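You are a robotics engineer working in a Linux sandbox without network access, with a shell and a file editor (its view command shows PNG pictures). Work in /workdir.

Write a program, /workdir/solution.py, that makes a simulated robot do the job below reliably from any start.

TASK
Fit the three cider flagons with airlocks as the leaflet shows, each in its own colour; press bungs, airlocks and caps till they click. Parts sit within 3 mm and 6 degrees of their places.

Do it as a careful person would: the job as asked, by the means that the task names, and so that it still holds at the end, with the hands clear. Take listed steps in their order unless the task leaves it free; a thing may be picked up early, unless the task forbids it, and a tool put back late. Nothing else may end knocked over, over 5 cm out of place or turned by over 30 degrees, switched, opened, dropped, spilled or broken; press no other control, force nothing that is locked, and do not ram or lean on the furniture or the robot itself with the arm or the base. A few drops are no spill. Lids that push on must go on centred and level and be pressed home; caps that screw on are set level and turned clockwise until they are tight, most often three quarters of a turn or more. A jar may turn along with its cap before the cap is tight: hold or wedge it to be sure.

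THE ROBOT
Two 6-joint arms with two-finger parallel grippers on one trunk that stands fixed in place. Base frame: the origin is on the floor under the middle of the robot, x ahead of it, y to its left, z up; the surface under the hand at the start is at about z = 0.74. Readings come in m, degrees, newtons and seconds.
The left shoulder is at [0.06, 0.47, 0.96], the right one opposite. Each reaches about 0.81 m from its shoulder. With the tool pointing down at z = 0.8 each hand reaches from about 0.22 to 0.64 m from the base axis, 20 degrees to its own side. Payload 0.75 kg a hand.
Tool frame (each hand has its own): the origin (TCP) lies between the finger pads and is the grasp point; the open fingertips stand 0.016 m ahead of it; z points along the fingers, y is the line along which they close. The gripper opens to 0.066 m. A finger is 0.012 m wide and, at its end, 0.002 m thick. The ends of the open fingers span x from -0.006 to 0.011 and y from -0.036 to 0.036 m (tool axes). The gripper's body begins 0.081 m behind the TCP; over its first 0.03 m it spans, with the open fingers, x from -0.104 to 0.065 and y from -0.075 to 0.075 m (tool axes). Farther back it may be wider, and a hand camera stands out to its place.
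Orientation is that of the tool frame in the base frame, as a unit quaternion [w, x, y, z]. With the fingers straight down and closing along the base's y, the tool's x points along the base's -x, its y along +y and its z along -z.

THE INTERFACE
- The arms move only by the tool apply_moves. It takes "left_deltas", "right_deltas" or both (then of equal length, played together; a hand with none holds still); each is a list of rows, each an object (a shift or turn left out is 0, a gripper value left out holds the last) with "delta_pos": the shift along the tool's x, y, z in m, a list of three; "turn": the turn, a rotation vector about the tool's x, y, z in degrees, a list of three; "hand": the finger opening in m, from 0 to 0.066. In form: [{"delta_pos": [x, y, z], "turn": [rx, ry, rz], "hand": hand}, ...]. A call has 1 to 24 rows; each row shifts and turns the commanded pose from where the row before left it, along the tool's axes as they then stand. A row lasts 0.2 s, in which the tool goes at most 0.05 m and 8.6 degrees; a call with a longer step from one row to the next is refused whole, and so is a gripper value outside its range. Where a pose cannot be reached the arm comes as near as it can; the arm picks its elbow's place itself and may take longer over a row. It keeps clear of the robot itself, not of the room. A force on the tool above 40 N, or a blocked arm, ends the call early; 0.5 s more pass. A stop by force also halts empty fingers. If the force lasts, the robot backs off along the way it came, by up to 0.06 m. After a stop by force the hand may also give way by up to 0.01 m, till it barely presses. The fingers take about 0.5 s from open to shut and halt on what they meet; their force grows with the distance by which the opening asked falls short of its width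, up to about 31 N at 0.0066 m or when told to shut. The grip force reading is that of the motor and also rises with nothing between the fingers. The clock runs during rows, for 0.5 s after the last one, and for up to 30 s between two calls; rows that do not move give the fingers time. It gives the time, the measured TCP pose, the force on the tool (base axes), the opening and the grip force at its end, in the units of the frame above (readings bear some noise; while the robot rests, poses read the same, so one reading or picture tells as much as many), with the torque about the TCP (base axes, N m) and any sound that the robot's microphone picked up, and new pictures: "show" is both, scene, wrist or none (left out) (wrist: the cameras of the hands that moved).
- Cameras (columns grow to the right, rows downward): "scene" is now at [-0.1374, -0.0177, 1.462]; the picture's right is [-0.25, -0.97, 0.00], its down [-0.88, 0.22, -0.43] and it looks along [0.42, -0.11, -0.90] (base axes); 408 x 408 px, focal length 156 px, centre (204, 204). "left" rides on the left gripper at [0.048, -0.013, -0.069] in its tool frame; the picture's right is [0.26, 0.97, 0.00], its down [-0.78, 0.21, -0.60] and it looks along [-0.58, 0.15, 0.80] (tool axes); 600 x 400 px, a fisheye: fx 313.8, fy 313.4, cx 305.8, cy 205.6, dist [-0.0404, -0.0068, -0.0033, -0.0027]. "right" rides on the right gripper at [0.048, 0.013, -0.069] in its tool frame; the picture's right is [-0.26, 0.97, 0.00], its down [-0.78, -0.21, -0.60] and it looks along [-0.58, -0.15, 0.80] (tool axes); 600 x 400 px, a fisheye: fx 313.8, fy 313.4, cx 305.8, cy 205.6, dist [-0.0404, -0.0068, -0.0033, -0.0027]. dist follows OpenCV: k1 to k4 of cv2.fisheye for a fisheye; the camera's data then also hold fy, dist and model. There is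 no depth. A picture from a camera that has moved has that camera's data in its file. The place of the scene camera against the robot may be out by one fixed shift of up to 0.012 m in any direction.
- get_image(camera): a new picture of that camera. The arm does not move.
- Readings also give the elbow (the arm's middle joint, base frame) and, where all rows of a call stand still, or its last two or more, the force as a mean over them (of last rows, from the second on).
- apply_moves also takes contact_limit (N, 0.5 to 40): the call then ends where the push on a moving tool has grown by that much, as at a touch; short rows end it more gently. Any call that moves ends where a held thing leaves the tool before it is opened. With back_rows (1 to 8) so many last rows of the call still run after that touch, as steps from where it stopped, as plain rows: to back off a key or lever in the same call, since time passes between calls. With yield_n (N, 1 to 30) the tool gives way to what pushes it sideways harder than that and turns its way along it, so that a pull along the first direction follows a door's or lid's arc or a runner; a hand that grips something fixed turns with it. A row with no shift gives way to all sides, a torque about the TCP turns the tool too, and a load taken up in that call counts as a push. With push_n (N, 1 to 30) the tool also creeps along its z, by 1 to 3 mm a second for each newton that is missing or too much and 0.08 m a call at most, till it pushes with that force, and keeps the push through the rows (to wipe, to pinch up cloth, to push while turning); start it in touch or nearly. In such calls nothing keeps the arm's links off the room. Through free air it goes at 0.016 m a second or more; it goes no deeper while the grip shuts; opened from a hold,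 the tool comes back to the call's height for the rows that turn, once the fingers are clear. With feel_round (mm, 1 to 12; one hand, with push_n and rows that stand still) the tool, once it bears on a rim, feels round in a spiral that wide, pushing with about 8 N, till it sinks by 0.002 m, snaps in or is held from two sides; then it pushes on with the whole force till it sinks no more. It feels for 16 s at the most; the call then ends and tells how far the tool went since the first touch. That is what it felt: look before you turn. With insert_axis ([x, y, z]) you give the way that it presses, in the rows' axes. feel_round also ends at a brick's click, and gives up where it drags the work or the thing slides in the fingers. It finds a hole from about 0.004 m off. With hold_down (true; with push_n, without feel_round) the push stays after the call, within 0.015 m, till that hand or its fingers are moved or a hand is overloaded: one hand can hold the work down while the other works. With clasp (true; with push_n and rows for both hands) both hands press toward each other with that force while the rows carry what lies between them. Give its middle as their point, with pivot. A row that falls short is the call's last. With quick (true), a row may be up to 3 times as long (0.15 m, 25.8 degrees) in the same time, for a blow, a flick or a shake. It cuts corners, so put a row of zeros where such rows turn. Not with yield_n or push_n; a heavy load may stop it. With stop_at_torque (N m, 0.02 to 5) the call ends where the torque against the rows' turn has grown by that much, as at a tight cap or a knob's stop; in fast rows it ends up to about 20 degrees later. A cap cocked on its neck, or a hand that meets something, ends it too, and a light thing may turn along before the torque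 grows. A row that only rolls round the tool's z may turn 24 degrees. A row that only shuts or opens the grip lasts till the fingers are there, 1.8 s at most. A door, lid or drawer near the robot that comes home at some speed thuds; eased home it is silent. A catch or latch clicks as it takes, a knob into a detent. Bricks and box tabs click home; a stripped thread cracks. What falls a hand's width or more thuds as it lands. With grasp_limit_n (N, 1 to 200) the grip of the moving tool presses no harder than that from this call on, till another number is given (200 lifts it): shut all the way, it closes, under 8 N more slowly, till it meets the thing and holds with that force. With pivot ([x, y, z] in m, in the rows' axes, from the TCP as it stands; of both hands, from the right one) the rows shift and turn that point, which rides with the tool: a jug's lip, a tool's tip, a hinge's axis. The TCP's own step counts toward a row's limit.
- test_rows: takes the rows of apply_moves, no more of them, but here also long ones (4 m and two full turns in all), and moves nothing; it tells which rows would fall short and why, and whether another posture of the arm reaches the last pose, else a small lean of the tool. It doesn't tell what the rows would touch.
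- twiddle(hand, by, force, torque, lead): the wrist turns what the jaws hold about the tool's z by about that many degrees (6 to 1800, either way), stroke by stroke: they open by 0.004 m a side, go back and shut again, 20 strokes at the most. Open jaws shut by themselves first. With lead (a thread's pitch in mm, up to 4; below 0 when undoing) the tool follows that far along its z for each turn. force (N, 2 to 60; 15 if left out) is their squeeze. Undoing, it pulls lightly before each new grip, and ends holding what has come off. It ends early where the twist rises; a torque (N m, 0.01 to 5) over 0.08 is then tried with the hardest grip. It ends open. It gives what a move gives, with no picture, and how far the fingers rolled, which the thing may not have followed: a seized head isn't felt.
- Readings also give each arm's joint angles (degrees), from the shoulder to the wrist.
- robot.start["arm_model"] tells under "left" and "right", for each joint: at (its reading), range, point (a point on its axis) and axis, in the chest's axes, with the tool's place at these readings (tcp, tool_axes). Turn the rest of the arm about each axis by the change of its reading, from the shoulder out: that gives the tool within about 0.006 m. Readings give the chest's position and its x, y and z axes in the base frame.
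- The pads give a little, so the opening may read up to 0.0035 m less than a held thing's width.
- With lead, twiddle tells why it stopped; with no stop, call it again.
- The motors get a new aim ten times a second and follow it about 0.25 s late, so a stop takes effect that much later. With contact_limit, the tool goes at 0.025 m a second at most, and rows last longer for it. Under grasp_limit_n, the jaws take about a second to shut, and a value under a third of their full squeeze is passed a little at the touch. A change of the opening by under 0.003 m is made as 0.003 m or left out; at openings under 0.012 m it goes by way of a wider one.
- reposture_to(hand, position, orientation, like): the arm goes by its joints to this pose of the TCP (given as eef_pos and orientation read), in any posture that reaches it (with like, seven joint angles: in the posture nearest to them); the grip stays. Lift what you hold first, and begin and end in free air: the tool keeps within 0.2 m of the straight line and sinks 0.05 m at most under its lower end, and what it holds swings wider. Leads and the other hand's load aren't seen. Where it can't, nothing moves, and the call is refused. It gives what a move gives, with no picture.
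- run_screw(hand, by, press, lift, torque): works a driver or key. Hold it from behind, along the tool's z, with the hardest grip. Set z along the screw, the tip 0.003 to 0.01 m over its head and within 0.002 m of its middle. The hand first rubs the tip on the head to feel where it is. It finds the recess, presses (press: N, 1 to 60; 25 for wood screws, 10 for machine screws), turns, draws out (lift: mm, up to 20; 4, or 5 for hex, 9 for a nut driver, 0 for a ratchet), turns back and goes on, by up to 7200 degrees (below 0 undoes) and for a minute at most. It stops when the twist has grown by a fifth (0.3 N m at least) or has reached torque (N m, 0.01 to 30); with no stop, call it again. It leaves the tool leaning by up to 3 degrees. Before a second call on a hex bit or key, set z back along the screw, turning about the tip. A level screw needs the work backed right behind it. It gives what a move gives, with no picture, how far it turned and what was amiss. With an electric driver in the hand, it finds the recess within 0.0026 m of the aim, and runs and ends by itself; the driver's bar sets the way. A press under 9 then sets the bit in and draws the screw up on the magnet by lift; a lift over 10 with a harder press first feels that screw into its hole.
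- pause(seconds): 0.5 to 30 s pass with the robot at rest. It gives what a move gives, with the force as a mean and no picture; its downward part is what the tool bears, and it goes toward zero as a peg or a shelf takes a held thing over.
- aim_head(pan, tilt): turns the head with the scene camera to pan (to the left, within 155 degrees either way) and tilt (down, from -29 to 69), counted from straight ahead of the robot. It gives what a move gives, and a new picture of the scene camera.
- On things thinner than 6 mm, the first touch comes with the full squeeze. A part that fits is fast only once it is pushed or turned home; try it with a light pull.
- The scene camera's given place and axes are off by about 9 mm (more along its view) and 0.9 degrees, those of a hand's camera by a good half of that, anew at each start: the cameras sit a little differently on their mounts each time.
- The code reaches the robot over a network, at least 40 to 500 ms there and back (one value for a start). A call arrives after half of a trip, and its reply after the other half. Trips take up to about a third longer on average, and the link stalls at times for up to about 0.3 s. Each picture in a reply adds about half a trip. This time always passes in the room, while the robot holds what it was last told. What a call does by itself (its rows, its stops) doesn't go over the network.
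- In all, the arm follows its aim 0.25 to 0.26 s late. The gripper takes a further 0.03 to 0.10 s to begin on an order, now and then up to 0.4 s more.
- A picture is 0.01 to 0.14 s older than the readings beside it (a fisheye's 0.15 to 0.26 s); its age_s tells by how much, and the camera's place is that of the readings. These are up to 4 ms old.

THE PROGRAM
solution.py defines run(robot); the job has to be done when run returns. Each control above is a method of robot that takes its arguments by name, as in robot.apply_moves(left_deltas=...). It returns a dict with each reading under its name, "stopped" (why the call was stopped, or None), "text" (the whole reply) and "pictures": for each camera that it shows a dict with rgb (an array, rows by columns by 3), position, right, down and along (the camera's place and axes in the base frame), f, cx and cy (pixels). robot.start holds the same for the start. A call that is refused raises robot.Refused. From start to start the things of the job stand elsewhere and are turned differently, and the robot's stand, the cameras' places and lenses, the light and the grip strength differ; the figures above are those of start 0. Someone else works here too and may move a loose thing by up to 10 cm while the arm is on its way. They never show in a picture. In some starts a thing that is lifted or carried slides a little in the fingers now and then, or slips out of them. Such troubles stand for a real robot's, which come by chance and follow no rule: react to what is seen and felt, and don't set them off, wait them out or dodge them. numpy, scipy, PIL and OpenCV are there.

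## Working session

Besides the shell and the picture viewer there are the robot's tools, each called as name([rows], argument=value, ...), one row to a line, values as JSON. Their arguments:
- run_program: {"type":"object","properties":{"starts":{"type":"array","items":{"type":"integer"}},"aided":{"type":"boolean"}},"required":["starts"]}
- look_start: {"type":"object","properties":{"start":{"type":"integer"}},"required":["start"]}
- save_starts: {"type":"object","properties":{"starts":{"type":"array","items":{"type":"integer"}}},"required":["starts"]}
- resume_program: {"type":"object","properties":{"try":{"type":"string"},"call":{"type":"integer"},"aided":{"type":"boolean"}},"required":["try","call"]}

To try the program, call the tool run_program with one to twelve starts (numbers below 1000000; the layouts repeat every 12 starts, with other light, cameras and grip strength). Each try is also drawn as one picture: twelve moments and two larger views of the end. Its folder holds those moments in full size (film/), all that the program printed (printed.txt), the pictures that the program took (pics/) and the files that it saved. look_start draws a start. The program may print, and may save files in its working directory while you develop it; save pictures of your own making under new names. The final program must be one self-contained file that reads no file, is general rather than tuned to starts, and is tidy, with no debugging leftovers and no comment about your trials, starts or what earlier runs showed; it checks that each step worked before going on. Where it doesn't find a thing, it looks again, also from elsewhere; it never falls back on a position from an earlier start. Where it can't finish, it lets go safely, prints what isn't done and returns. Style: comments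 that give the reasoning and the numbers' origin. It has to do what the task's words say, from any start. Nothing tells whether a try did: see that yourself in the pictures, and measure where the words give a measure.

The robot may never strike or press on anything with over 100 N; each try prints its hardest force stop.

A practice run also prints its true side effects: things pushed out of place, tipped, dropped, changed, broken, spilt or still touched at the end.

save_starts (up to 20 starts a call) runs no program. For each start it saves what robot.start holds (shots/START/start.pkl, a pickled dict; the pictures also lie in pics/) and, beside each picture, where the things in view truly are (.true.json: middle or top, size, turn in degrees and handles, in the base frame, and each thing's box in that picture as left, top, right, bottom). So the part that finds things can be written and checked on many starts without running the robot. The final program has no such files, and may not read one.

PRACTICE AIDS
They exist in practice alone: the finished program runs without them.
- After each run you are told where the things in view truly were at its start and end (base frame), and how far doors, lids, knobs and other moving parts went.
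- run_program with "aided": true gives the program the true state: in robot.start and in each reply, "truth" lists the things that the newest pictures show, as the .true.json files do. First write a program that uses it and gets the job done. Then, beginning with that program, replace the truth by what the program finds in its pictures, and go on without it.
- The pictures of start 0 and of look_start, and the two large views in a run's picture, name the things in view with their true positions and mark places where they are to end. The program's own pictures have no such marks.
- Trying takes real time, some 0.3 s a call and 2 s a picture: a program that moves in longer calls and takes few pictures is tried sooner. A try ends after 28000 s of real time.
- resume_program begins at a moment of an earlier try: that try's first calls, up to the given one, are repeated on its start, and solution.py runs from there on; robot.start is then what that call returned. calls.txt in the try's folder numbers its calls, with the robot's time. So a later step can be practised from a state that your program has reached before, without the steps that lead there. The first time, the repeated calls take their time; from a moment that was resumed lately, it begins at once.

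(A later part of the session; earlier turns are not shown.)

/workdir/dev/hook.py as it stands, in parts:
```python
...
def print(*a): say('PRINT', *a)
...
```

run_program(starts=[100,101,102,103,104,105,106,107,108,109,110,111])

```text
start 100: the program ran to its end; ended at 1387 s after 811 calls; force stops 0; side effects: none; picture: runs/045_start100/film.png
truly, at the start (base frame, m): red neck ring middle [0.373, 0.087, 0.746], turned -84.0 degrees; float bell middle [0.385, -0.139, 0.761], turned 84.0 degrees; green neck ring middle [0.656, 0.262, 0.746], turned -32.0 degrees; float bell middle [0.335, -0.323, 0.761], turned -24.0 degrees; purple neck ring middle [0.357, 0.238, 0.746], turned 4.0 degrees; float bell middle [0.653, -0.459, 0.761], turned -157.0 degrees; red bung middle [0.638, 0.401, 0.753], turned 2.0 degrees; red airlock middle [0.408, -0.435, 0.757], turned 130.0 degrees; red dust cap middle [0.397, -0.059, 0.751], turned -127.0 degrees; green bung middle [0.585, 0.185, 0.753], turned 83.0 degrees; green airlock middle [0.39, -0.31, 0.757], turned -87.0 degrees; green dust cap middle [0.66, -0.238, 0.751], turned -13.0 degrees; purple bung middle [0.491, 0.328, 0.753], turned 31.0 degrees; purple airlock middle [0.635, -0.009, 0.757], turned 123.0 degrees; purple dust cap middle [0.593, -0.309, 0.751], turned -14.0 degrees; flagon carrier middle [0.5, -0.05, 0.81], turned -90.0 degrees
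truly, at the end (base frame, m): red neck ring middle [0.494, 0.058, 0.858], turned 44.0 degrees; float bell middle [0.496, -0.053, 0.932], turned -170.0 degrees; green neck ring middle [0.497, -0.053, 0.858], turned -25.0 degrees; float bell middle [0.498, -0.164, 0.932], turned 103.0 degrees; purple neck ring middle [0.497, -0.163, 0.858], turned -65.0 degrees; red bung middle [0.494, 0.057, 0.879], turned -33.0 degrees; red airlock middle [0.494, 0.057, 0.909], turned -174.0 degrees; red dust cap middle [0.494, 0.057, 0.948], turned -157.0 degrees; green bung middle [0.496, -0.053, 0.879], turned 106.0 degrees; green airlock middle [0.496, -0.053, 0.909], turned -177.0 degrees; green dust cap middle [0.496, -0.053, 0.948], turned 9.0 degrees; purple bung middle [0.499, -0.163, 0.879], turned -38.0 degrees; purple airlock middle [0.499, -0.163, 0.909], turned -165.0 degrees; purple dust cap middle [0.499, -0.163, 0.948], turned 9.0 degrees
all three airlocks are fitted

start 101: the program ran to its end; ended at 1245 s after 687 calls; force stops 0; side effects: none; picture: runs/045_start101/film.png
truly, at the start (base frame, m): red neck ring middle [0.316, 0.061, 0.746], turned 137.0 degrees; float bell middle [0.613, -0.13, 0.761], turned -65.0 degrees; green neck ring middle [0.469, 0.175, 0.746], turned -41.0 degrees; purple neck ring middle [0.3, -0.055, 0.746], turned 87.0 degrees; float bell middle [0.613, -0.416, 0.761], turned 139.0 degrees; red bung middle [0.534, 0.392, 0.753], turned 140.0 degrees; red airlock middle [0.302, -0.136, 0.757], turned 135.0 degrees; red dust cap middle [0.539, -0.473, 0.751], turned -138.0 degrees; green bung middle [0.382, 0.357, 0.753], turned 147.0 degrees; green airlock middle [0.402, -0.533, 0.757], turned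 92.0 degrees; green dust cap middle [0.335, -0.34, 0.751], turned 99.0 degrees; purple bung middle [0.591, 0.177, 0.753], turned -147.0 degrees; purple airlock middle [0.329, -0.218, 0.757], turned -159.0 degrees; purple dust cap middle [0.31, -0.444, 0.751], turned 87.0 degrees; flagon carrier middle [0.45, -0.1, 0.81], turned -90.0 degrees
truly, at the end (base frame, m): red neck ring middle [0.449, 0.011, 0.858], turned 91.0 degrees; float bell middle [0.45, -0.101, 0.932], turned -65.0 degrees; green neck ring middle [0.45, -0.1, 0.858], turned 4.0 degrees; float bell middle [0.449, -0.21, 0.932], turned 174.0 degrees; purple neck ring middle [0.449, -0.21, 0.858], turned 77.0 degrees; red bung middle [0.45, 0.01, 0.879], turned 35.0 degrees; red airlock middle [0.45, 0.01, 0.909], turned -156.0 degrees; red dust cap middle [0.45, 0.01, 0.948], turned -41.0 degrees; green bung middle [0.45, -0.1, 0.879], turned -180.0 degrees; green airlock middle [0.45, -0.1, 0.909], turned -158.0 degrees; green dust cap middle [0.45, -0.1, 0.948], turned -121.0 degrees; purple bung middle [0.45, -0.21, 0.879], turned 162.0 degrees; purple airlock middle [0.45, -0.21, 0.909], turned -173.0 degrees; purple dust cap middle [0.45, -0.21, 0.948], turned -107.0 degrees; airlock stand middle [0.445, -0.42, 0.753], turned -90.0 degrees
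fitting the green bung: the green bung has been moved
all three airlocks are fitted

start 102: the program ran to its end; ended at 1660 s after 986 calls; force stops 0; side effects: none; picture: runs/045_start102/film.png
truly, at the start (base frame, m): red neck ring middle [0.358, 0.34, 0.746], turned 88.0 degrees; float bell middle [0.555, 0.114, 0.761], turned 91.0 degrees; green neck ring middle [0.508, 0.367, 0.746], turned -117.0 degrees; float bell middle [0.545, -0.407, 0.761], turned -145.0 degrees; purple neck ring middle [0.503, 0.252, 0.746], turned 171.0 degrees; float bell middle [0.309, -0.436, 0.761], turned 128.0 degrees; red bung middle [0.662, 0.248, 0.753], turned -132.0 degrees; red airlock middle [0.549, -0.014, 0.757], turned -34.0 degrees; red dust cap middle [0.338, -0.229, 0.751], turned -16.0 degrees; green bung middle [0.546, 0.449, 0.753], turned 147.0 degrees; green airlock middle [0.601, -0.312, 0.757], turned -115.0 degrees; green dust cap middle [0.359, -0.353, 0.751], turned 134.0 degrees; purple bung middle [0.388, 0.249, 0.753], turned 158.0 degrees; purple airlock middle [0.327, -0.072, 0.757], turned 126.0 degrees; purple dust cap middle [0.558, -0.089, 0.751], turned 56.0 degrees; flagon carrier middle [0.45, 0.0, 0.81], turned -90.0 degrees
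truly, at the end (base frame, m): red neck ring middle [0.447, 0.105, 0.858], turned 136.0 degrees; float bell middle [0.445, -0.004, 0.932], turned 121.0 degrees; green neck ring middle [0.445, -0.005, 0.858], turned 131.0 degrees; float bell middle [0.444, -0.116, 0.932], turned -107.0 degrees; purple neck ring middle [0.445, -0.115, 0.858], turned -160.0 degrees; float bell middle [0.448, 0.104, 0.932], turned 6.0 degrees; red bung middle [0.448, 0.105, 0.879], turned -64.0 degrees; red airlock middle [0.448, 0.105, 0.909], turned -125.0 degrees; red dust cap middle [0.448, 0.105, 0.948], turned 67.0 degrees; green bung middle [0.446, -0.005, 0.879], turned 34.0 degrees; green airlock middle [0.446, -0.005, 0.909], turned -160.0 degrees; green dust cap middle [0.446, -0.005, 0.948], turned -99.0 degrees; purple bung middle [0.444, -0.115, 0.879], turned 82.0 degrees; purple airlock middle [0.444, -0.115, 0.909], turned -162.0 degrees; purple dust cap middle [0.444, -0.115, 0.948], turned 18.0 degrees
fitting the red ring: the red ring has turned in the fingers
fitting the red ring: the flagons were not where they had been
fitting the purple bung: the purple bung has been moved
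fitting the purple bung: something is in the way
fitting the purple bung: something is in the way
all three airlocks are fitted

start 103: the program ran to its end; ended at 1745 s after 830 calls; force stops 0; side effects: none; picture: runs/045_start103/film.png
truly, at the start (base frame, m): red neck ring middle [0.362, 0.049, 0.746], turned 127.0 degrees; float bell middle [0.358, -0.227, 0.761], turned -16.0 degrees; green neck ring middle [0.441, 0.369, 0.746], turned -85.0 degrees; purple neck ring middle [0.64, -0.035, 0.746], turned -56.0 degrees; float bell middle [0.668, -0.289, 0.761], turned 67.0 degrees; red bung middle [0.497, 0.272, 0.753], turned -34.0 degrees; red airlock middle [0.628, -0.165, 0.757], turned 34.0 degrees; red dust cap middle [0.354, -0.343, 0.751], turned -43.0 degrees; green bung middle [0.396, 0.22, 0.753], turned -61.0 degrees; green airlock middle [0.479, -0.154, 0.757], turned -3.0 degrees; green dust cap middle [0.58, -0.263, 0.751], turned 145.0 degrees; purple bung middle [0.356, 0.452, 0.753], turned 43.0 degrees; purple airlock middle [0.503, -0.421, 0.757], turned -173.0 degrees; purple dust cap middle [0.397, -0.136, 0.751], turned -69.0 degrees; flagon carrier middle [0.5, 0.05, 0.81], turned -90.0 degrees; airlock stand middle [0.495, -0.27, 0.753], turned -90.0 degrees
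truly, at the end (base frame, m): red neck ring middle [0.5, 0.167, 0.858], turned 180.0 degrees; float bell middle [0.498, 0.056, 0.932], turned 135.0 degrees; green neck ring middle [0.498, 0.057, 0.858], turned -40.0 degrees; purple neck ring middle [0.497, -0.054, 0.858], turned -70.0 degrees; float bell middle [0.497, -0.053, 0.932], turned 97.0 degrees; red bung middle [0.5, 0.166, 0.879], turned -3.0 degrees; red airlock middle [0.5, 0.166, 0.909], turned -157.0 degrees; red dust cap middle [0.5, 0.166, 0.948], turned 69.0 degrees; green bung middle [0.499, 0.056, 0.879], turned -146.0 degrees; green airlock middle [0.499, 0.056, 0.909], turned -173.0 degrees; green dust cap middle [0.499, 0.056, 0.948], turned 100.0 degrees; purple bung middle [0.497, -0.054, 0.879], turned 86.0 degrees; purple airlock middle [0.497, -0.054, 0.909], turned 168.0 degrees; purple dust cap middle [0.497, -0.054, 0.948], turned -2.0 degrees
fitting the green ring: the green ring is not where it was
all three airlocks are fitted

start 104: the program ran to its end; ended at 1021 s after 639 calls; force stops 0; side effects: none; picture: runs/045_start104/film.png
truly, at the start (base frame, m): red neck ring middle [0.427, 0.127, 0.746], turned 119.0 degrees; float bell middle [0.68, -0.583, 0.761], turned -75.0 degrees; green neck ring middle [0.325, -0.011, 0.746], turned -5.0 degrees; float bell middle [0.606, -0.547, 0.761], turned 20.0 degrees; purple neck ring middle [0.453, 0.026, 0.746], turned 159.0 degrees; float bell middle [0.567, -0.501, 0.761], turned -37.0 degrees; red bung middle [0.42, 0.263, 0.753], turned 153.0 degrees; red airlock middle [0.536, -0.745, 0.757], turned -76.0 degrees; red dust cap middle [0.59, -0.405, 0.751], turned -48.0 degrees; green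 bung middle [0.349, -0.136, 0.753], turned 27.0 degrees; green airlock middle [0.514, -0.458, 0.757], turned 47.0 degrees; green dust cap middle [0.331, -0.486, 0.751], turned -172.0 degrees; purple bung middle [0.573, -0.248, 0.753], turned 99.0 degrees; purple airlock middle [0.294, -0.251, 0.757], turned -109.0 degrees; purple dust cap middle [0.365, -0.729, 0.751], turned 62.0 degrees; flagon carrier middle [0.45, -0.25, 0.81], turned -90.0 degrees
truly, at the end (base frame, m): red neck ring middle [0.449, -0.139, 0.858], turned 51.0 degrees; green neck ring middle [0.449, -0.25, 0.858], turned -35.0 degrees; float bell middle [0.45, -0.36, 0.932], turned 46.0 degrees; purple neck ring middle [0.45, -0.36, 0.858], turned 152.0 degrees; float bell middle [0.45, -0.251, 0.932], turned 0.0 degrees; red bung middle [0.45, -0.14, 0.879], turned -171.0 degrees; red airlock middle [0.45, -0.14, 0.909], turned -165.0 degrees; red dust cap middle [0.45, -0.14, 0.948], turned -18.0 degrees; green bung middle [0.45, -0.25, 0.879], turned 41.0 degrees; green airlock middle [0.45, -0.25, 0.909], turned 76.0 degrees; green dust cap middle [0.45, -0.25, 0.948], turned -7.0 degrees; purple bung middle [0.45, -0.36, 0.879], turned -13.0 degrees; purple airlock middle [0.45, -0.36, 0.909], turned -169.0 degrees; purple dust cap middle [0.45, -0.36, 0.948], turned -156.0 degrees; airlock stand middle [0.445, -0.57, 0.753], turned -90.0 degrees
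all three airlocks are fitted

start 105: the program ran to its end; ended at 1446 s after 803 calls; force stops 0; side effects: none; picture: runs/045_start105/film.png
truly, at the start (base frame, m): red neck ring middle [0.352, 0.252, 0.746], turned 66.0 degrees; float bell middle [0.629, -0.216, 0.761], turned -99.0 degrees; green neck ring middle [0.374, 0.108, 0.746], turned -63.0 degrees; float bell middle [0.349, -0.352, 0.761], turned 122.0 degrees; purple neck ring middle [0.531, 0.272, 0.746], turned -63.0 degrees; float bell middle [0.364, -0.569, 0.761], turned -164.0 degrees; red bung middle [0.623, 0.136, 0.753], turned -56.0 degrees; red airlock middle [0.647, -0.596, 0.757], turned 76.0 degrees; red dust cap middle [0.741, -0.356, 0.751], turned -39.0 degrees; green bung middle [0.344, -0.087, 0.753], turned -116.0 degrees; green airlock middle [0.592, -0.484, 0.757], turned -156.0 degrees; green dust cap middle [0.513, -0.629, 0.751], turned -18.0 degrees; purple bung middle [0.708, 0.256, 0.753], turned 167.0 degrees; purple airlock middle [0.626, -0.05, 0.757], turned -51.0 degrees; purple dust cap middle [0.399, -0.222, 0.751], turned 59.0 degrees; flagon carrier middle [0.5, -0.15, 0.81], turned -90.0 degrees
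truly, at the end (base frame, m): red neck ring middle [0.497, -0.04, 0.858], turned 126.0 degrees; green neck ring middle [0.498, -0.152, 0.858], turned -115.0 degrees; float bell middle [0.497, -0.261, 0.932], turned -125.0 degrees; purple neck ring middle [0.497, -0.261, 0.858], turned -132.0 degrees; float bell middle [0.497, -0.042, 0.932], turned -22.0 degrees; red bung middle [0.498, -0.041, 0.879], turned -40.0 degrees; red dust cap middle [0.498, -0.041, 0.948], turned -49.0 degrees; green bung middle [0.498, -0.151, 0.879], turned -94.0 degrees; green dust cap middle [0.498, -0.151, 0.948], turned 86.0 degrees; purple bung middle [0.498, -0.261, 0.879], turned 167.0 degrees; purple airlock middle [0.498, -0.261, 0.909], turned -168.0 degrees; purple dust cap middle [0.498, -0.261, 0.948], turned 67.0 degrees; airlock stand middle [0.495, -0.47, 0.753], turned -90.0 degrees
fitting the red airlock: the red airlock has been moved
fitting the red cap: the flagons were not where they had been
all three airlocks are fitted

start 106: the program ran to its end; ended at 1297 s after 770 calls; force stops 0; side effects: none; picture: runs/045_start106/film.png
truly, at the start (base frame, m): red neck ring middle [0.323, 0.224, 0.746], turned -134.0 degrees; float bell middle [0.487, -0.455, 0.761], turned 157.0 degrees; green neck ring middle [0.298, 0.382, 0.746], turned -79.0 degrees; float bell middle [0.551, -0.346, 0.761], turned 14.0 degrees; purple neck ring middle [0.572, 0.001, 0.746], turned -2.0 degrees; float bell middle [0.373, -0.29, 0.761], turned 46.0 degrees; red bung middle [0.667, 0.357, 0.753], turned 133.0 degrees; red airlock middle [0.574, -0.102, 0.757], turned 75.0 degrees; red dust cap middle [0.553, -0.228, 0.751], turned 126.0 degrees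; green bung middle [0.569, 0.287, 0.753], turned 155.0 degrees; green airlock middle [0.577, -0.433, 0.757], turned -64.0 degrees; green dust cap middle [0.675, -0.234, 0.751], turned 1.0 degrees; purple bung middle [0.558, 0.212, 0.753], turned -36.0 degrees; purple airlock middle [0.304, -0.254, 0.757], turned -177.0 degrees; purple dust cap middle [0.33, -0.094, 0.751], turned -157.0 degrees; flagon carrier middle [0.45, 0.0, 0.81], turned -90.0 degrees
truly, at the end (base frame, m): red neck ring middle [0.447, 0.113, 0.858], turned 113.0 degrees; green neck ring middle [0.448, 0.003, 0.858], turned 123.0 degrees; float bell middle [0.448, -0.107, 0.932], turned 59.0 degrees; purple neck ring middle [0.45, -0.105, 0.858], turned 60.0 degrees; float bell middle [0.448, 0.003, 0.932], turned 152.0 degrees; red bung middle [0.447, 0.114, 0.879], turned 119.0 degrees; red airlock middle [0.447, 0.114, 0.909], turned -157.0 degrees; red dust cap middle [0.447, 0.114, 0.948], turned 111.0 degrees; green bung middle [0.448, 0.004, 0.879], turned 93.0 degrees; green airlock middle [0.448, 0.004, 0.909], turned -158.0 degrees; green dust cap middle [0.448, 0.004, 0.948], turned 33.0 degrees; purple bung middle [0.449, -0.106, 0.879], turned -6.0 degrees; purple airlock middle [0.449, -0.106, 0.909], turned -118.0 degrees; purple dust cap middle [0.449, -0.106, 0.948], turned -106.0 degrees
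fitting the red cap: something is in the way
all three airlocks are fitted

start 107: the program ran to its end; ended at 1034 s after 618 calls; force stops 0; side effects: none; picture: runs/045_start107/film.png
truly, at the start (base frame, m): red neck ring middle [0.287, -0.126, 0.746], turned -15.0 degrees; float bell middle [0.392, -0.728, 0.761], turned -9.0 degrees; green neck ring middle [0.252, 0.121, 0.746], turned -87.0 degrees; float bell middle [0.293, -0.493, 0.761], turned 117.0 degrees; purple neck ring middle [0.581, 0.011, 0.746], turned 133.0 degrees; float bell middle [0.333, -0.615, 0.761], turned -2.0 degrees; red bung middle [0.549, 0.207, 0.753], turned -129.0 degrees; red airlock middle [0.55, -0.412, 0.757], turned -174.0 degrees; red dust cap middle [0.317, -0.763, 0.751], turned 18.0 degrees; green bung middle [0.563, -0.156, 0.753], turned 74.0 degrees; green airlock middle [0.52, -0.52, 0.757], turned -60.0 degrees; green dust cap middle [0.554, -0.615, 0.751], turned 141.0 degrees; purple bung middle [0.542, -0.243, 0.753], turned 58.0 degrees; purple airlock middle [0.29, -0.377, 0.757], turned 114.0 degrees; purple dust cap middle [0.511, -0.334, 0.751], turned 13.0 degrees; flagon carrier middle [0.4, -0.25, 0.81], turned -90.0 degrees
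truly, at the end (base frame, m): red neck ring middle [0.399, -0.141, 0.858], turned 83.0 degrees; green neck ring middle [0.399, -0.249, 0.858], turned 122.0 degrees; float bell middle [0.4, -0.25, 0.932], turned -78.0 degrees; purple neck ring middle [0.4, -0.361, 0.858], turned 50.0 degrees; float bell middle [0.4, -0.36, 0.932], turned 162.0 degrees; red bung middle [0.4, -0.14, 0.879], turned -121.0 degrees; red dust cap middle [0.4, -0.14, 0.948], turned -146.0 degrees; green bung middle [0.4, -0.25, 0.879], turned 52.0 degrees; green airlock middle [0.4, -0.25, 0.909], turned -168.0 degrees; green dust cap middle [0.4, -0.25, 0.948], turned -143.0 degrees; purple bung middle [0.4, -0.36, 0.879], turned 51.0 degrees; purple airlock middle [0.4, -0.36, 0.909], turned -171.0 degrees; purple dust cap middle [0.4, -0.36, 0.948], turned -113.0 degrees; airlock stand middle [0.395, -0.57, 0.753], turned -90.0 degrees
fitting the green airlock: the green airlock is not to be made out in the fingers
fitting the purple airlock: the purple airlock has been moved
all three airlocks are fitted

start 108: the program ran to its end; ended at 1027 s after 621 calls; force stops 0; side effects: none; picture: runs/045_start108/film.png
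truly, at the start (base frame, m): red neck ring middle [0.33, -0.066, 0.746], turned 128.0 degrees; float bell middle [0.3, -0.524, 0.761], turned 119.0 degrees; green neck ring middle [0.528, 0.039, 0.746], turned -149.0 degrees; float bell middle [0.256, -0.506, 0.761], turned -14.0 degrees; purple neck ring middle [0.263, -0.424, 0.746], turned -10.0 degrees; float bell middle [0.516, -0.701, 0.761], turned 3.0 degrees; red bung middle [0.499, -0.054, 0.753], turned -123.0 degrees; red airlock middle [0.528, -0.306, 0.757], turned -53.0 degrees; red dust cap middle [0.292, -0.618, 0.751], turned -7.0 degrees; green bung middle [0.569, -0.221, 0.753], turned 10.0 degrees; green airlock middle [0.514, -0.599, 0.757], turned -160.0 degrees; green dust cap middle [0.592, -0.408, 0.751], turned -29.0 degrees; purple bung middle [0.34, 0.169, 0.753], turned 45.0 degrees; purple airlock middle [0.46, -0.725, 0.757], turned -94.0 degrees; purple dust cap middle [0.298, -0.172, 0.751], turned -130.0 degrees; flagon carrier middle [0.4, -0.3, 0.81], turned -90.0 degrees
truly, at the end (base frame, m): red neck ring middle [0.399, -0.191, 0.858], turned 46.0 degrees; float bell middle [0.4, -0.3, 0.932], turned 29.0 degrees; green neck ring middle [0.4, -0.3, 0.858], turned -113.0 degrees; float bell middle [0.399, -0.411, 0.932], turned -89.0 degrees; purple neck ring middle [0.4, -0.41, 0.858], turned 151.0 degrees; red bung middle [0.4, -0.19, 0.879], turned -129.0 degrees; red airlock middle [0.4, -0.19, 0.909], turned -170.0 degrees; red dust cap middle [0.4, -0.19, 0.948], turned -51.0 degrees; green bung middle [0.4, -0.3, 0.879], turned 12.0 degrees; green airlock middle [0.4, -0.3, 0.909], turned -171.0 degrees; green dust cap middle [0.4, -0.3, 0.948], turned -51.0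 degrees; purple bung middle [0.4, -0.41, 0.879], turned 39.0 degrees; purple airlock middle [0.4, -0.41, 0.909], turned 145.0 degrees; purple dust cap middle [0.4, -0.41, 0.948], turned -77.0 degrees; airlock stand middle [0.395, -0.62, 0.753], turned -90.0 degrees
fitting the red cap: the red cap is not where it was
all three airlocks are fitted

start 109: the program ran to its end; ended at 1276 s after 768 calls; force stops 0; side effects: none; picture: runs/045_start109/film.png
truly, at the start (base frame, m): red neck ring middle [0.334, 0.011, 0.746], turned 142.0 degrees; float bell middle [0.303, -0.546, 0.761], turned -2.0 degrees; green neck ring middle [0.54, 0.075, 0.746], turned 138.0 degrees; float bell middle [0.59, -0.256, 0.761], turned -161.0 degrees; purple neck ring middle [0.388, 0.161, 0.746], turned -54.0 degrees; float bell middle [0.286, -0.604, 0.761], turned -96.0 degrees; red bung middle [0.558, -0.089, 0.753], turned -50.0 degrees; red airlock middle [0.606, -0.433, 0.757], turned 21.0 degrees; red dust cap middle [0.641, -0.577, 0.751], turned 155.0 degrees; green bung middle [0.589, 0.168, 0.753], turned -10.0 degrees; green airlock middle [0.541, -0.466, 0.757], turned -94.0 degrees; green dust cap middle [0.3, -0.417, 0.751], turned -174.0 degrees; purple bung middle [0.306, 0.16, 0.753], turned 153.0 degrees; purple airlock middle [0.331, -0.257, 0.757], turned -5.0 degrees; purple dust cap middle [0.586, -0.173, 0.751], turned -101.0 degrees; flagon carrier middle [0.45, -0.2, 0.81], turned -90.0 degrees
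truly, at the end (base frame, m): red neck ring middle [0.445, -0.09, 0.858], turned 156.0 degrees; float bell middle [0.447, -0.308, 0.932], turned -99.0 degrees; green neck ring middle [0.445, -0.198, 0.858], turned 5.0 degrees; float bell middle [0.445, -0.198, 0.932], turned -146.0 degrees; purple neck ring middle [0.448, -0.307, 0.858], turned 112.0 degrees; red bung middle [0.445, -0.088, 0.879], turned -92.0 degrees; red airlock middle [0.445, -0.088, 0.909], turned 131.0 degrees; red dust cap middle [0.445, -0.088, 0.948], turned -149.0 degrees; green bung middle [0.446, -0.198, 0.879], turned -138.0 degrees; green airlock middle [0.446, -0.198, 0.909], turned -117.0 degrees; green dust cap middle [0.446, -0.198, 0.948], turned 83.0 degrees; purple bung middle [0.448, -0.308, 0.879], turned 161.0 degrees; purple airlock middle [0.448, -0.308, 0.909], turned -178.0 degrees; purple dust cap middle [0.448, -0.308, 0.948], turned -133.0 degrees; airlock stand middle [0.417, -0.529, 0.753], turned -98.0 degrees
fitting the green ring: the green ring has been moved
all three airlocks are fitted

start 110: the program ran to its end; ended at 1282 s after 746 calls; force stops 0; side effects: none; picture: runs/045_start110/film.png
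truly, at the start (base frame, m): red neck ring middle [0.534, 0.217, 0.746], turned 115.0 degrees; float bell middle [0.587, -0.083, 0.761], turned -38.0 degrees; green neck ring middle [0.37, 0.222, 0.746], turned -85.0 degrees; float bell middle [0.538, -0.166, 0.761], turned 156.0 degrees; purple neck ring middle [0.373, 0.331, 0.746], turned -167.0 degrees; float bell middle [0.557, -0.541, 0.761], turned 138.0 degrees; red bung middle [0.641, 0.114, 0.753], turned -44.0 degrees; red airlock middle [0.316, -0.61, 0.757], turned -54.0 degrees; red dust cap middle [0.57, -0.464, 0.751], turned -29.0 degrees; green bung middle [0.504, 0.299, 0.753], turned -75.0 degrees; green airlock middle [0.664, -0.374, 0.757], turned 125.0 degrees; green dust cap middle [0.58, -0.334, 0.751], turned -67.0 degrees; purple bung middle [0.392, 0.136, 0.753], turned 136.0 degrees; purple airlock middle [0.342, -0.491, 0.757], turned -64.0 degrees; purple dust cap middle [0.319, -0.206, 0.751], turned -135.0 degrees; airlock stand middle [0.445, -0.42, 0.753], turned -90.0 degrees
truly, at the end (base frame, m): red neck ring middle [0.45, 0.011, 0.858], turned 92.0 degrees; float bell middle [0.449, -0.211, 0.932], turned -50.0 degrees; green neck ring middle [0.449, -0.1, 0.858], turned -40.0 degrees; float bell middle [0.45, -0.101, 0.932], turned 89.0 degrees; purple neck ring middle [0.449, -0.211, 0.858], turned 110.0 degrees; red bung middle [0.45, 0.01, 0.879], turned -82.0 degrees; red airlock middle [0.45, 0.01, 0.909], turned -166.0 degrees; red dust cap middle [0.45, 0.01, 0.948], turned 76.0 degrees; green bung middle [0.45, -0.1, 0.879], turned -44.0 degrees; green airlock middle [0.45, -0.1, 0.909], turned -172.0 degrees; green dust cap middle [0.45, -0.1, 0.948],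 turned -36.0 degrees; purple bung middle [0.45, -0.21, 0.879], turned 38.0 degrees; purple airlock middle [0.45, -0.21, 0.909], turned 173.0 degrees; purple dust cap middle [0.45, -0.21, 0.948], turned -52.0 degrees; airlock stand middle [0.445, -0.42, 0.753], turned -90.0 degrees
all three airlocks are fitted

start 111: the program ran to its end; ended at 1605 s after 881 calls; force stops 0; side effects: none; picture: runs/045_start111/film.png
truly, at the start (base frame, m): red neck ring middle [0.426, 0.333, 0.746], turned -153.0 degrees; float bell middle [0.597, 0.116, 0.761], turned -147.0 degrees; green neck ring middle [0.699, 0.522, 0.746], turned -160.0 degrees; float bell middle [0.334, -0.317, 0.761], turned 166.0 degrees; purple neck ring middle [0.372, 0.111, 0.746], turned 154.0 degrees; float bell middle [0.345, -0.444, 0.761], turned 147.0 degrees; red bung middle [0.367, 0.423, 0.753], turned -63.0 degrees; red airlock middle [0.653, -0.371, 0.757], turned 67.0 degrees; red dust cap middle [0.646, -0.224, 0.751], turned 145.0 degrees; green bung middle [0.536, 0.354, 0.753], turned 67.0 degrees; green airlock middle [0.723, -0.2, 0.757], turned -58.0 degrees; green dust cap middle [0.618, -0.006, 0.751], turned -94.0 degrees; purple bung middle [0.377, 0.224, 0.753], turned 48.0 degrees; purple airlock middle [0.396, -0.176, 0.757], turned -9.0 degrees; purple dust cap middle [0.402, -0.095, 0.751], turned -3.0 degrees
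truly, at the end (base frame, m): red neck ring middle [0.501, 0.171, 0.858], turned 117.0 degrees; float bell middle [0.498, 0.063, 0.932], turned -125.0 degrees; green neck ring middle [0.497, 0.062, 0.858], turned 160.0 degrees; float bell middle [0.495, -0.049, 0.932], turned 83.0 degrees; purple neck ring middle [0.496, -0.05, 0.858], turned 139.0 degrees; red bung middle [0.501, 0.171, 0.879], turned 163.0 degrees; red airlock middle [0.501, 0.171, 0.909], turned 115.0 degrees; red dust cap middle [0.501, 0.171, 0.948], turned -138.0 degrees; green bung middle [0.498, 0.061, 0.879], turned 0.0 degrees; green airlock middle [0.498, 0.061, 0.909], turned -121.0 degrees; green dust cap middle [0.498, 0.061, 0.948], turned -84.0 degrees; purple bung middle [0.495, -0.049, 0.879], turned -29.0 degrees; purple airlock middle [0.495, -0.049, 0.909], turned -174.0 degrees; purple dust cap middle [0.495, -0.049, 0.948], turned 169.0 degrees
all three airlocks are fitted
```

View /workdir/runs/045_start109/film.png

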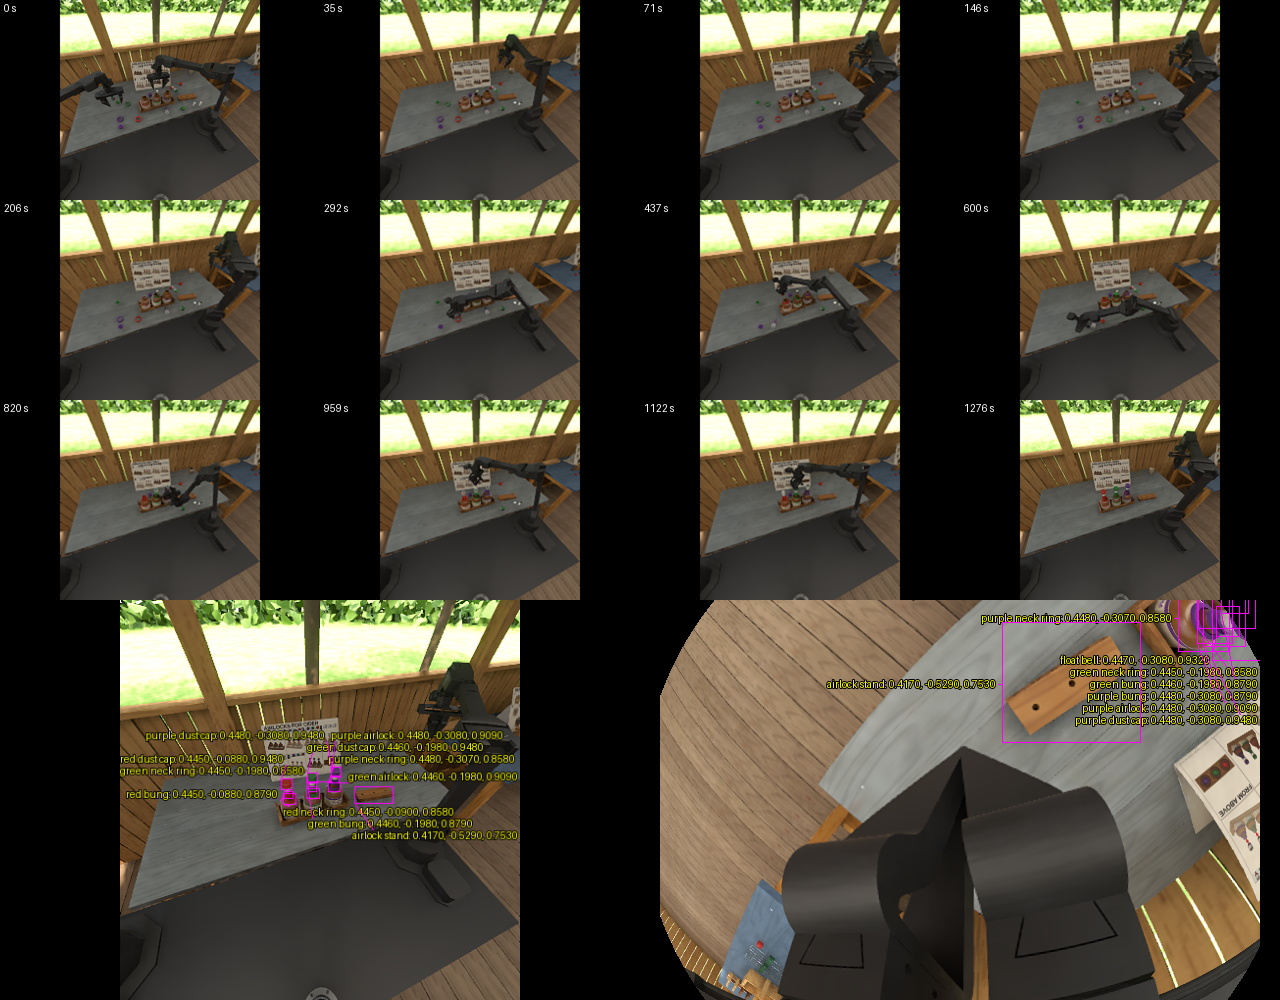

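```bash
cd /workdir; ls runs/045_start109 runs/045_start109/film; ls runs/045_start109/pics | tail -5; tail -5 runs/045_start109/calls.txt | cut -c1-250; for s in $(seq 100 111); do echo $s snaps $(grep -o snap runs/045_start$s/calls.txt | wc -l) pops $(grep -o pop runs/045_start$s/calls.txt | wc -l) $(grep -c -i -E "thud|stopped" runs/045_start$s/calls.txt); done
```

```text
runs/045_start109:
calls.txt
film
film.png
pics
printed.txt
solution.py

runs/045_start109/film:
00_0s.png
01_35s.png
02_71s.png
03_146s.png
04_206s.png
05_292s.png
06_437s.png
07_600s.png
08_820s.png
09_959s.png
10_1122s.png
11_1276s.png
801_right.png
807_right.json
807_right.png
812_right.json
812_right.png
764 1267.3 s apply_moves
765 1268.5 s apply_moves
766 1269.3 s apply_moves
767 1271.5 s apply_moves
768 1276.1 s apply_moves
100 snaps 0 pops 0 0
101 snaps 0 pops 0 0
102 snaps 0 pops 0 0
103 snaps 0 pops 0 0
104 snaps 0 pops 0 0
105 snaps 0 pops 0 0
106 snaps 0 pops 0 0
107 snaps 0 pops 0 0
108 snaps 0 pops 0 0
109 snaps 0 pops 0 0
110 snaps 0 pops 0 0
111 snaps 0 pops 0 0
```

```bash
cd /workdir; cat dev/sheet.py | head -30; ls runs/045_start109/pics/*.png | wc -l; python - <<'EOF'
import cv2,numpy as np,glob
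fs=sorted(glob.glob('/workdir/runs/045_start109/film/*.png'))
ims=[cv2.imread(f) for f in fs]; print(ims[0].shape)
h=ims[0].shape[0]
out=[]
for f,i in zip(fs,ims):
    c=i[int(.36*h):int(.6*h),int(.45*h):int(.85*h)]
    c=cv2.resize(c,(400,240),interpolation=cv2.INTER_CUBIC); cv2.putText(c,f.split('/')[-1],(5,15),0,.5,(0,255,255)); out.append(c)
cv2.imwrite('/tmp/s109.png',np.vstack([np.hstack(out[i:i+3]) for i in range(0,12,3)]))
EOF
```

```text
import sys,cv2,numpy as np
out=sys.argv[1]; cols=int(sys.argv[2]); sc=float(sys.argv[3]); fs=sys.argv[4:]
ims=[]
for f in fs:
    im=cv2.imread(f)
    if im.shape[:2]!=(400,600):
        c=np.zeros((400,600,3),np.uint8); k=min(400/im.shape[0],600/im.shape[1]); im=cv2.resize(im,None,fx=k,fy=k); c[:im.shape[0],:im.shape[1]]=im[:400,:600]; im=c
    im=cv2.resize(im,None,fx=sc,fy=sc,interpolation=cv2.INTER_CUBIC if sc>1 else cv2.INTER_AREA)
    cv2.putText(im,f.split('/')[-1][:-4],(3,14),0,0.5,(0,255,255),1); ims.append(im)
while len(ims)%cols: ims.append(ims[0]*0)
cv2.imwrite(out,np.vstack([np.hstack(ims[i:i+cols]) for i in range(0,len(ims),cols)]))
154
(400, 640, 3)
```

View /tmp/s109.png

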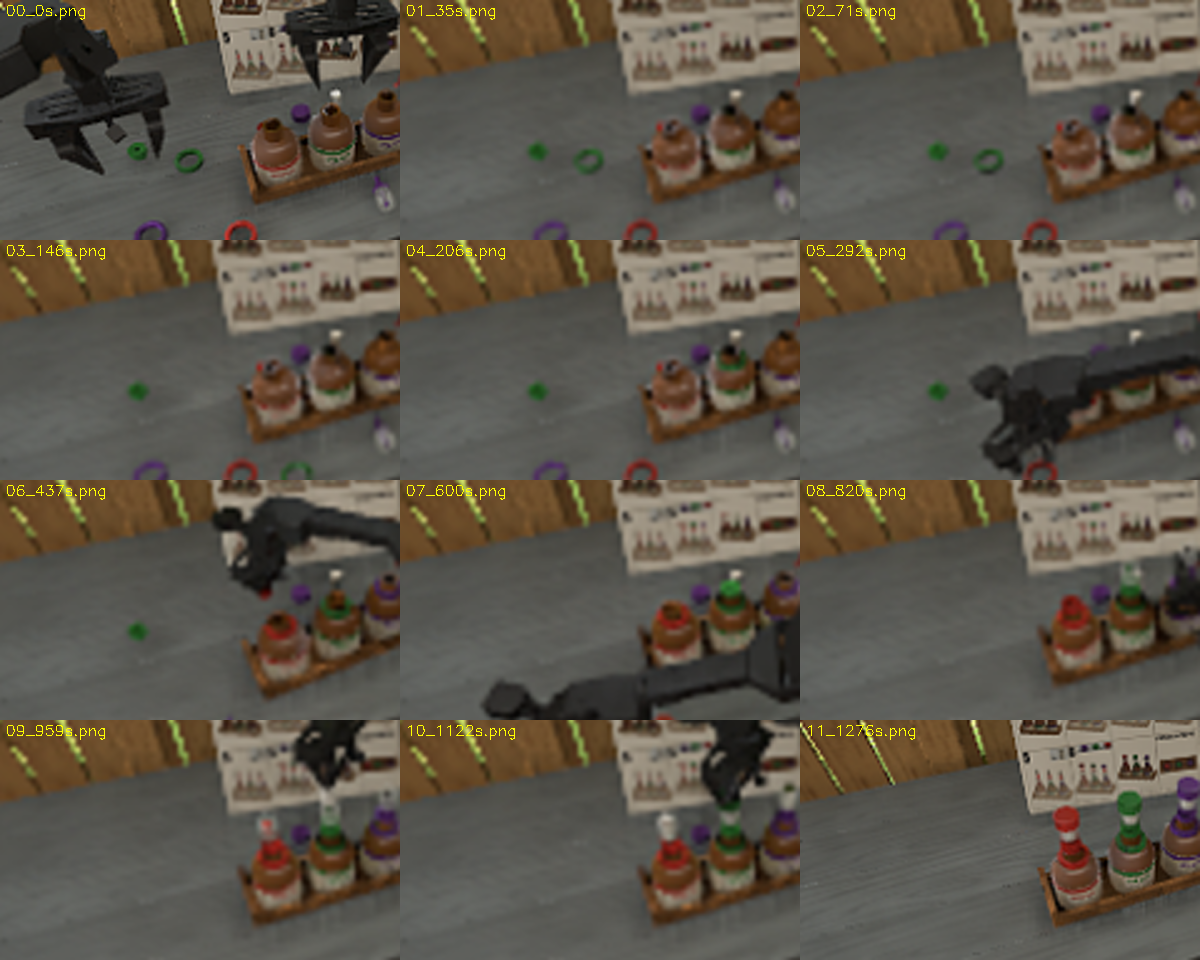

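```bash
cd /workdir; python - <<'EOF'
import cv2,numpy as np,glob
fs=sorted(glob.glob('/workdir/runs/045_start109/film/*.png'))
out=[]
for f in fs:
    i=cv2.imread(f)
    c=i[160:232,310:430]
    c=cv2.resize(c,(400,240),interpolation=cv2.INTER_CUBIC); cv2.putText(c,f.split('/')[-1],(5,15),0,.5,(0,255,255)); out.append(c)
cv2.imwrite('/tmp/s109.png',np.vstack([np.hstack(out[i:i+3]) for i in range(0,12,3)]))
EOF
```

```text
(no output)
```

View /tmp/s109.png

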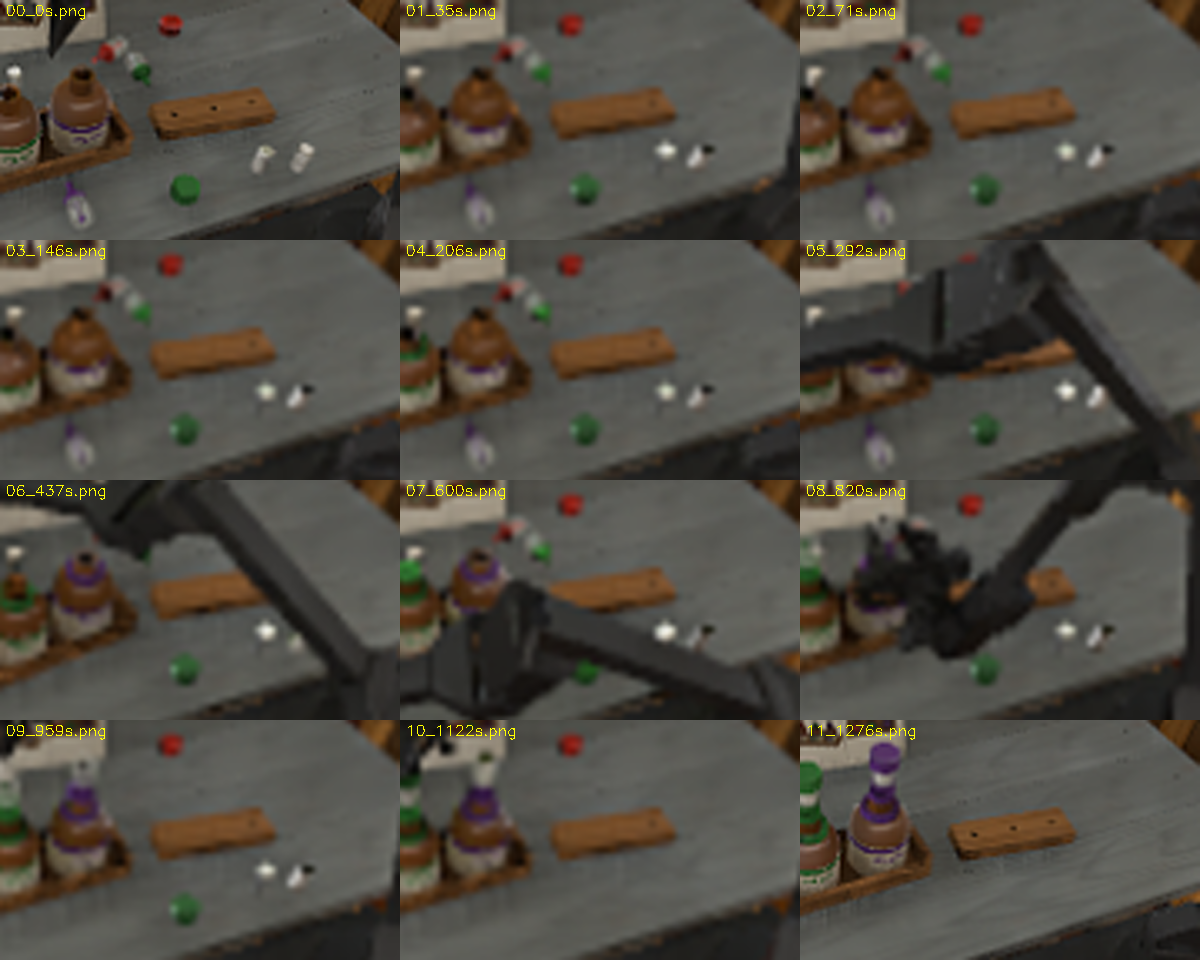

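```bash
cd /workdir; python - <<'EOF'
import cv2,numpy as np,glob
out=[]
for s in range(100,112):
    i=cv2.imread(sorted(glob.glob('/workdir/runs/045_start%d/film/*.png'%s))[-1])
    hsv=cv2.cvtColor(i,cv2.COLOR_BGR2HSV)
    m=(hsv[...,0]>125)&(hsv[...,0]<150)&(hsv[...,1]>90)&(hsv[...,2]>50); m[:,450:]=0
    n,l,st,c=cv2.connectedComponentsWithStats(cv2.dilate(np.uint8(m),np.ones((7,7))))
    x,y=c[1+st[1:,4].argmax()].astype(int)
    c=cv2.resize(i[y-30:y+45,x-75:x+25],(400,300),interpolation=cv2.INTER_CUBIC); cv2.putText(c,str(s),(5,20),0,.7,(0,255,255),2); out.append(c)
cv2.imwrite('/tmp/ends.png',np.vstack([np.hstack(out[i:i+4]) for i in range(0,12,4)]))
EOF
for s in $(seq 100 111); do tail -1 runs/045_start$s/printed.txt; done | sort | uniq -c; cmp solution.py runs/045_start111/solution.py && echo same
```

```text
     12 all three airlocks are fitted
same
```

View /tmp/ends.png

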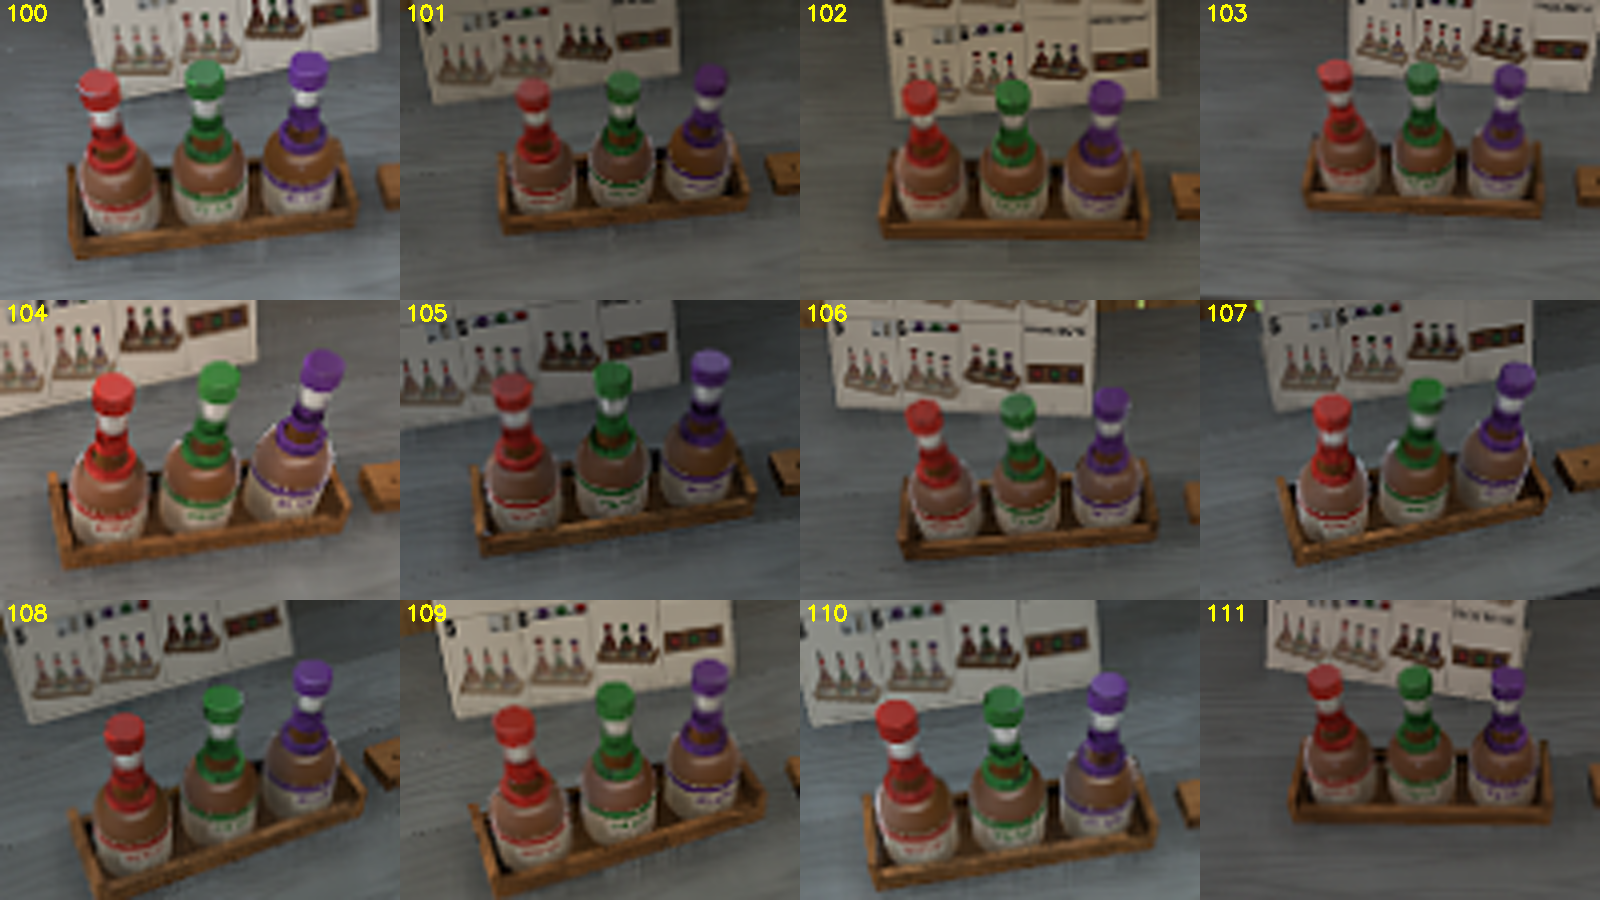

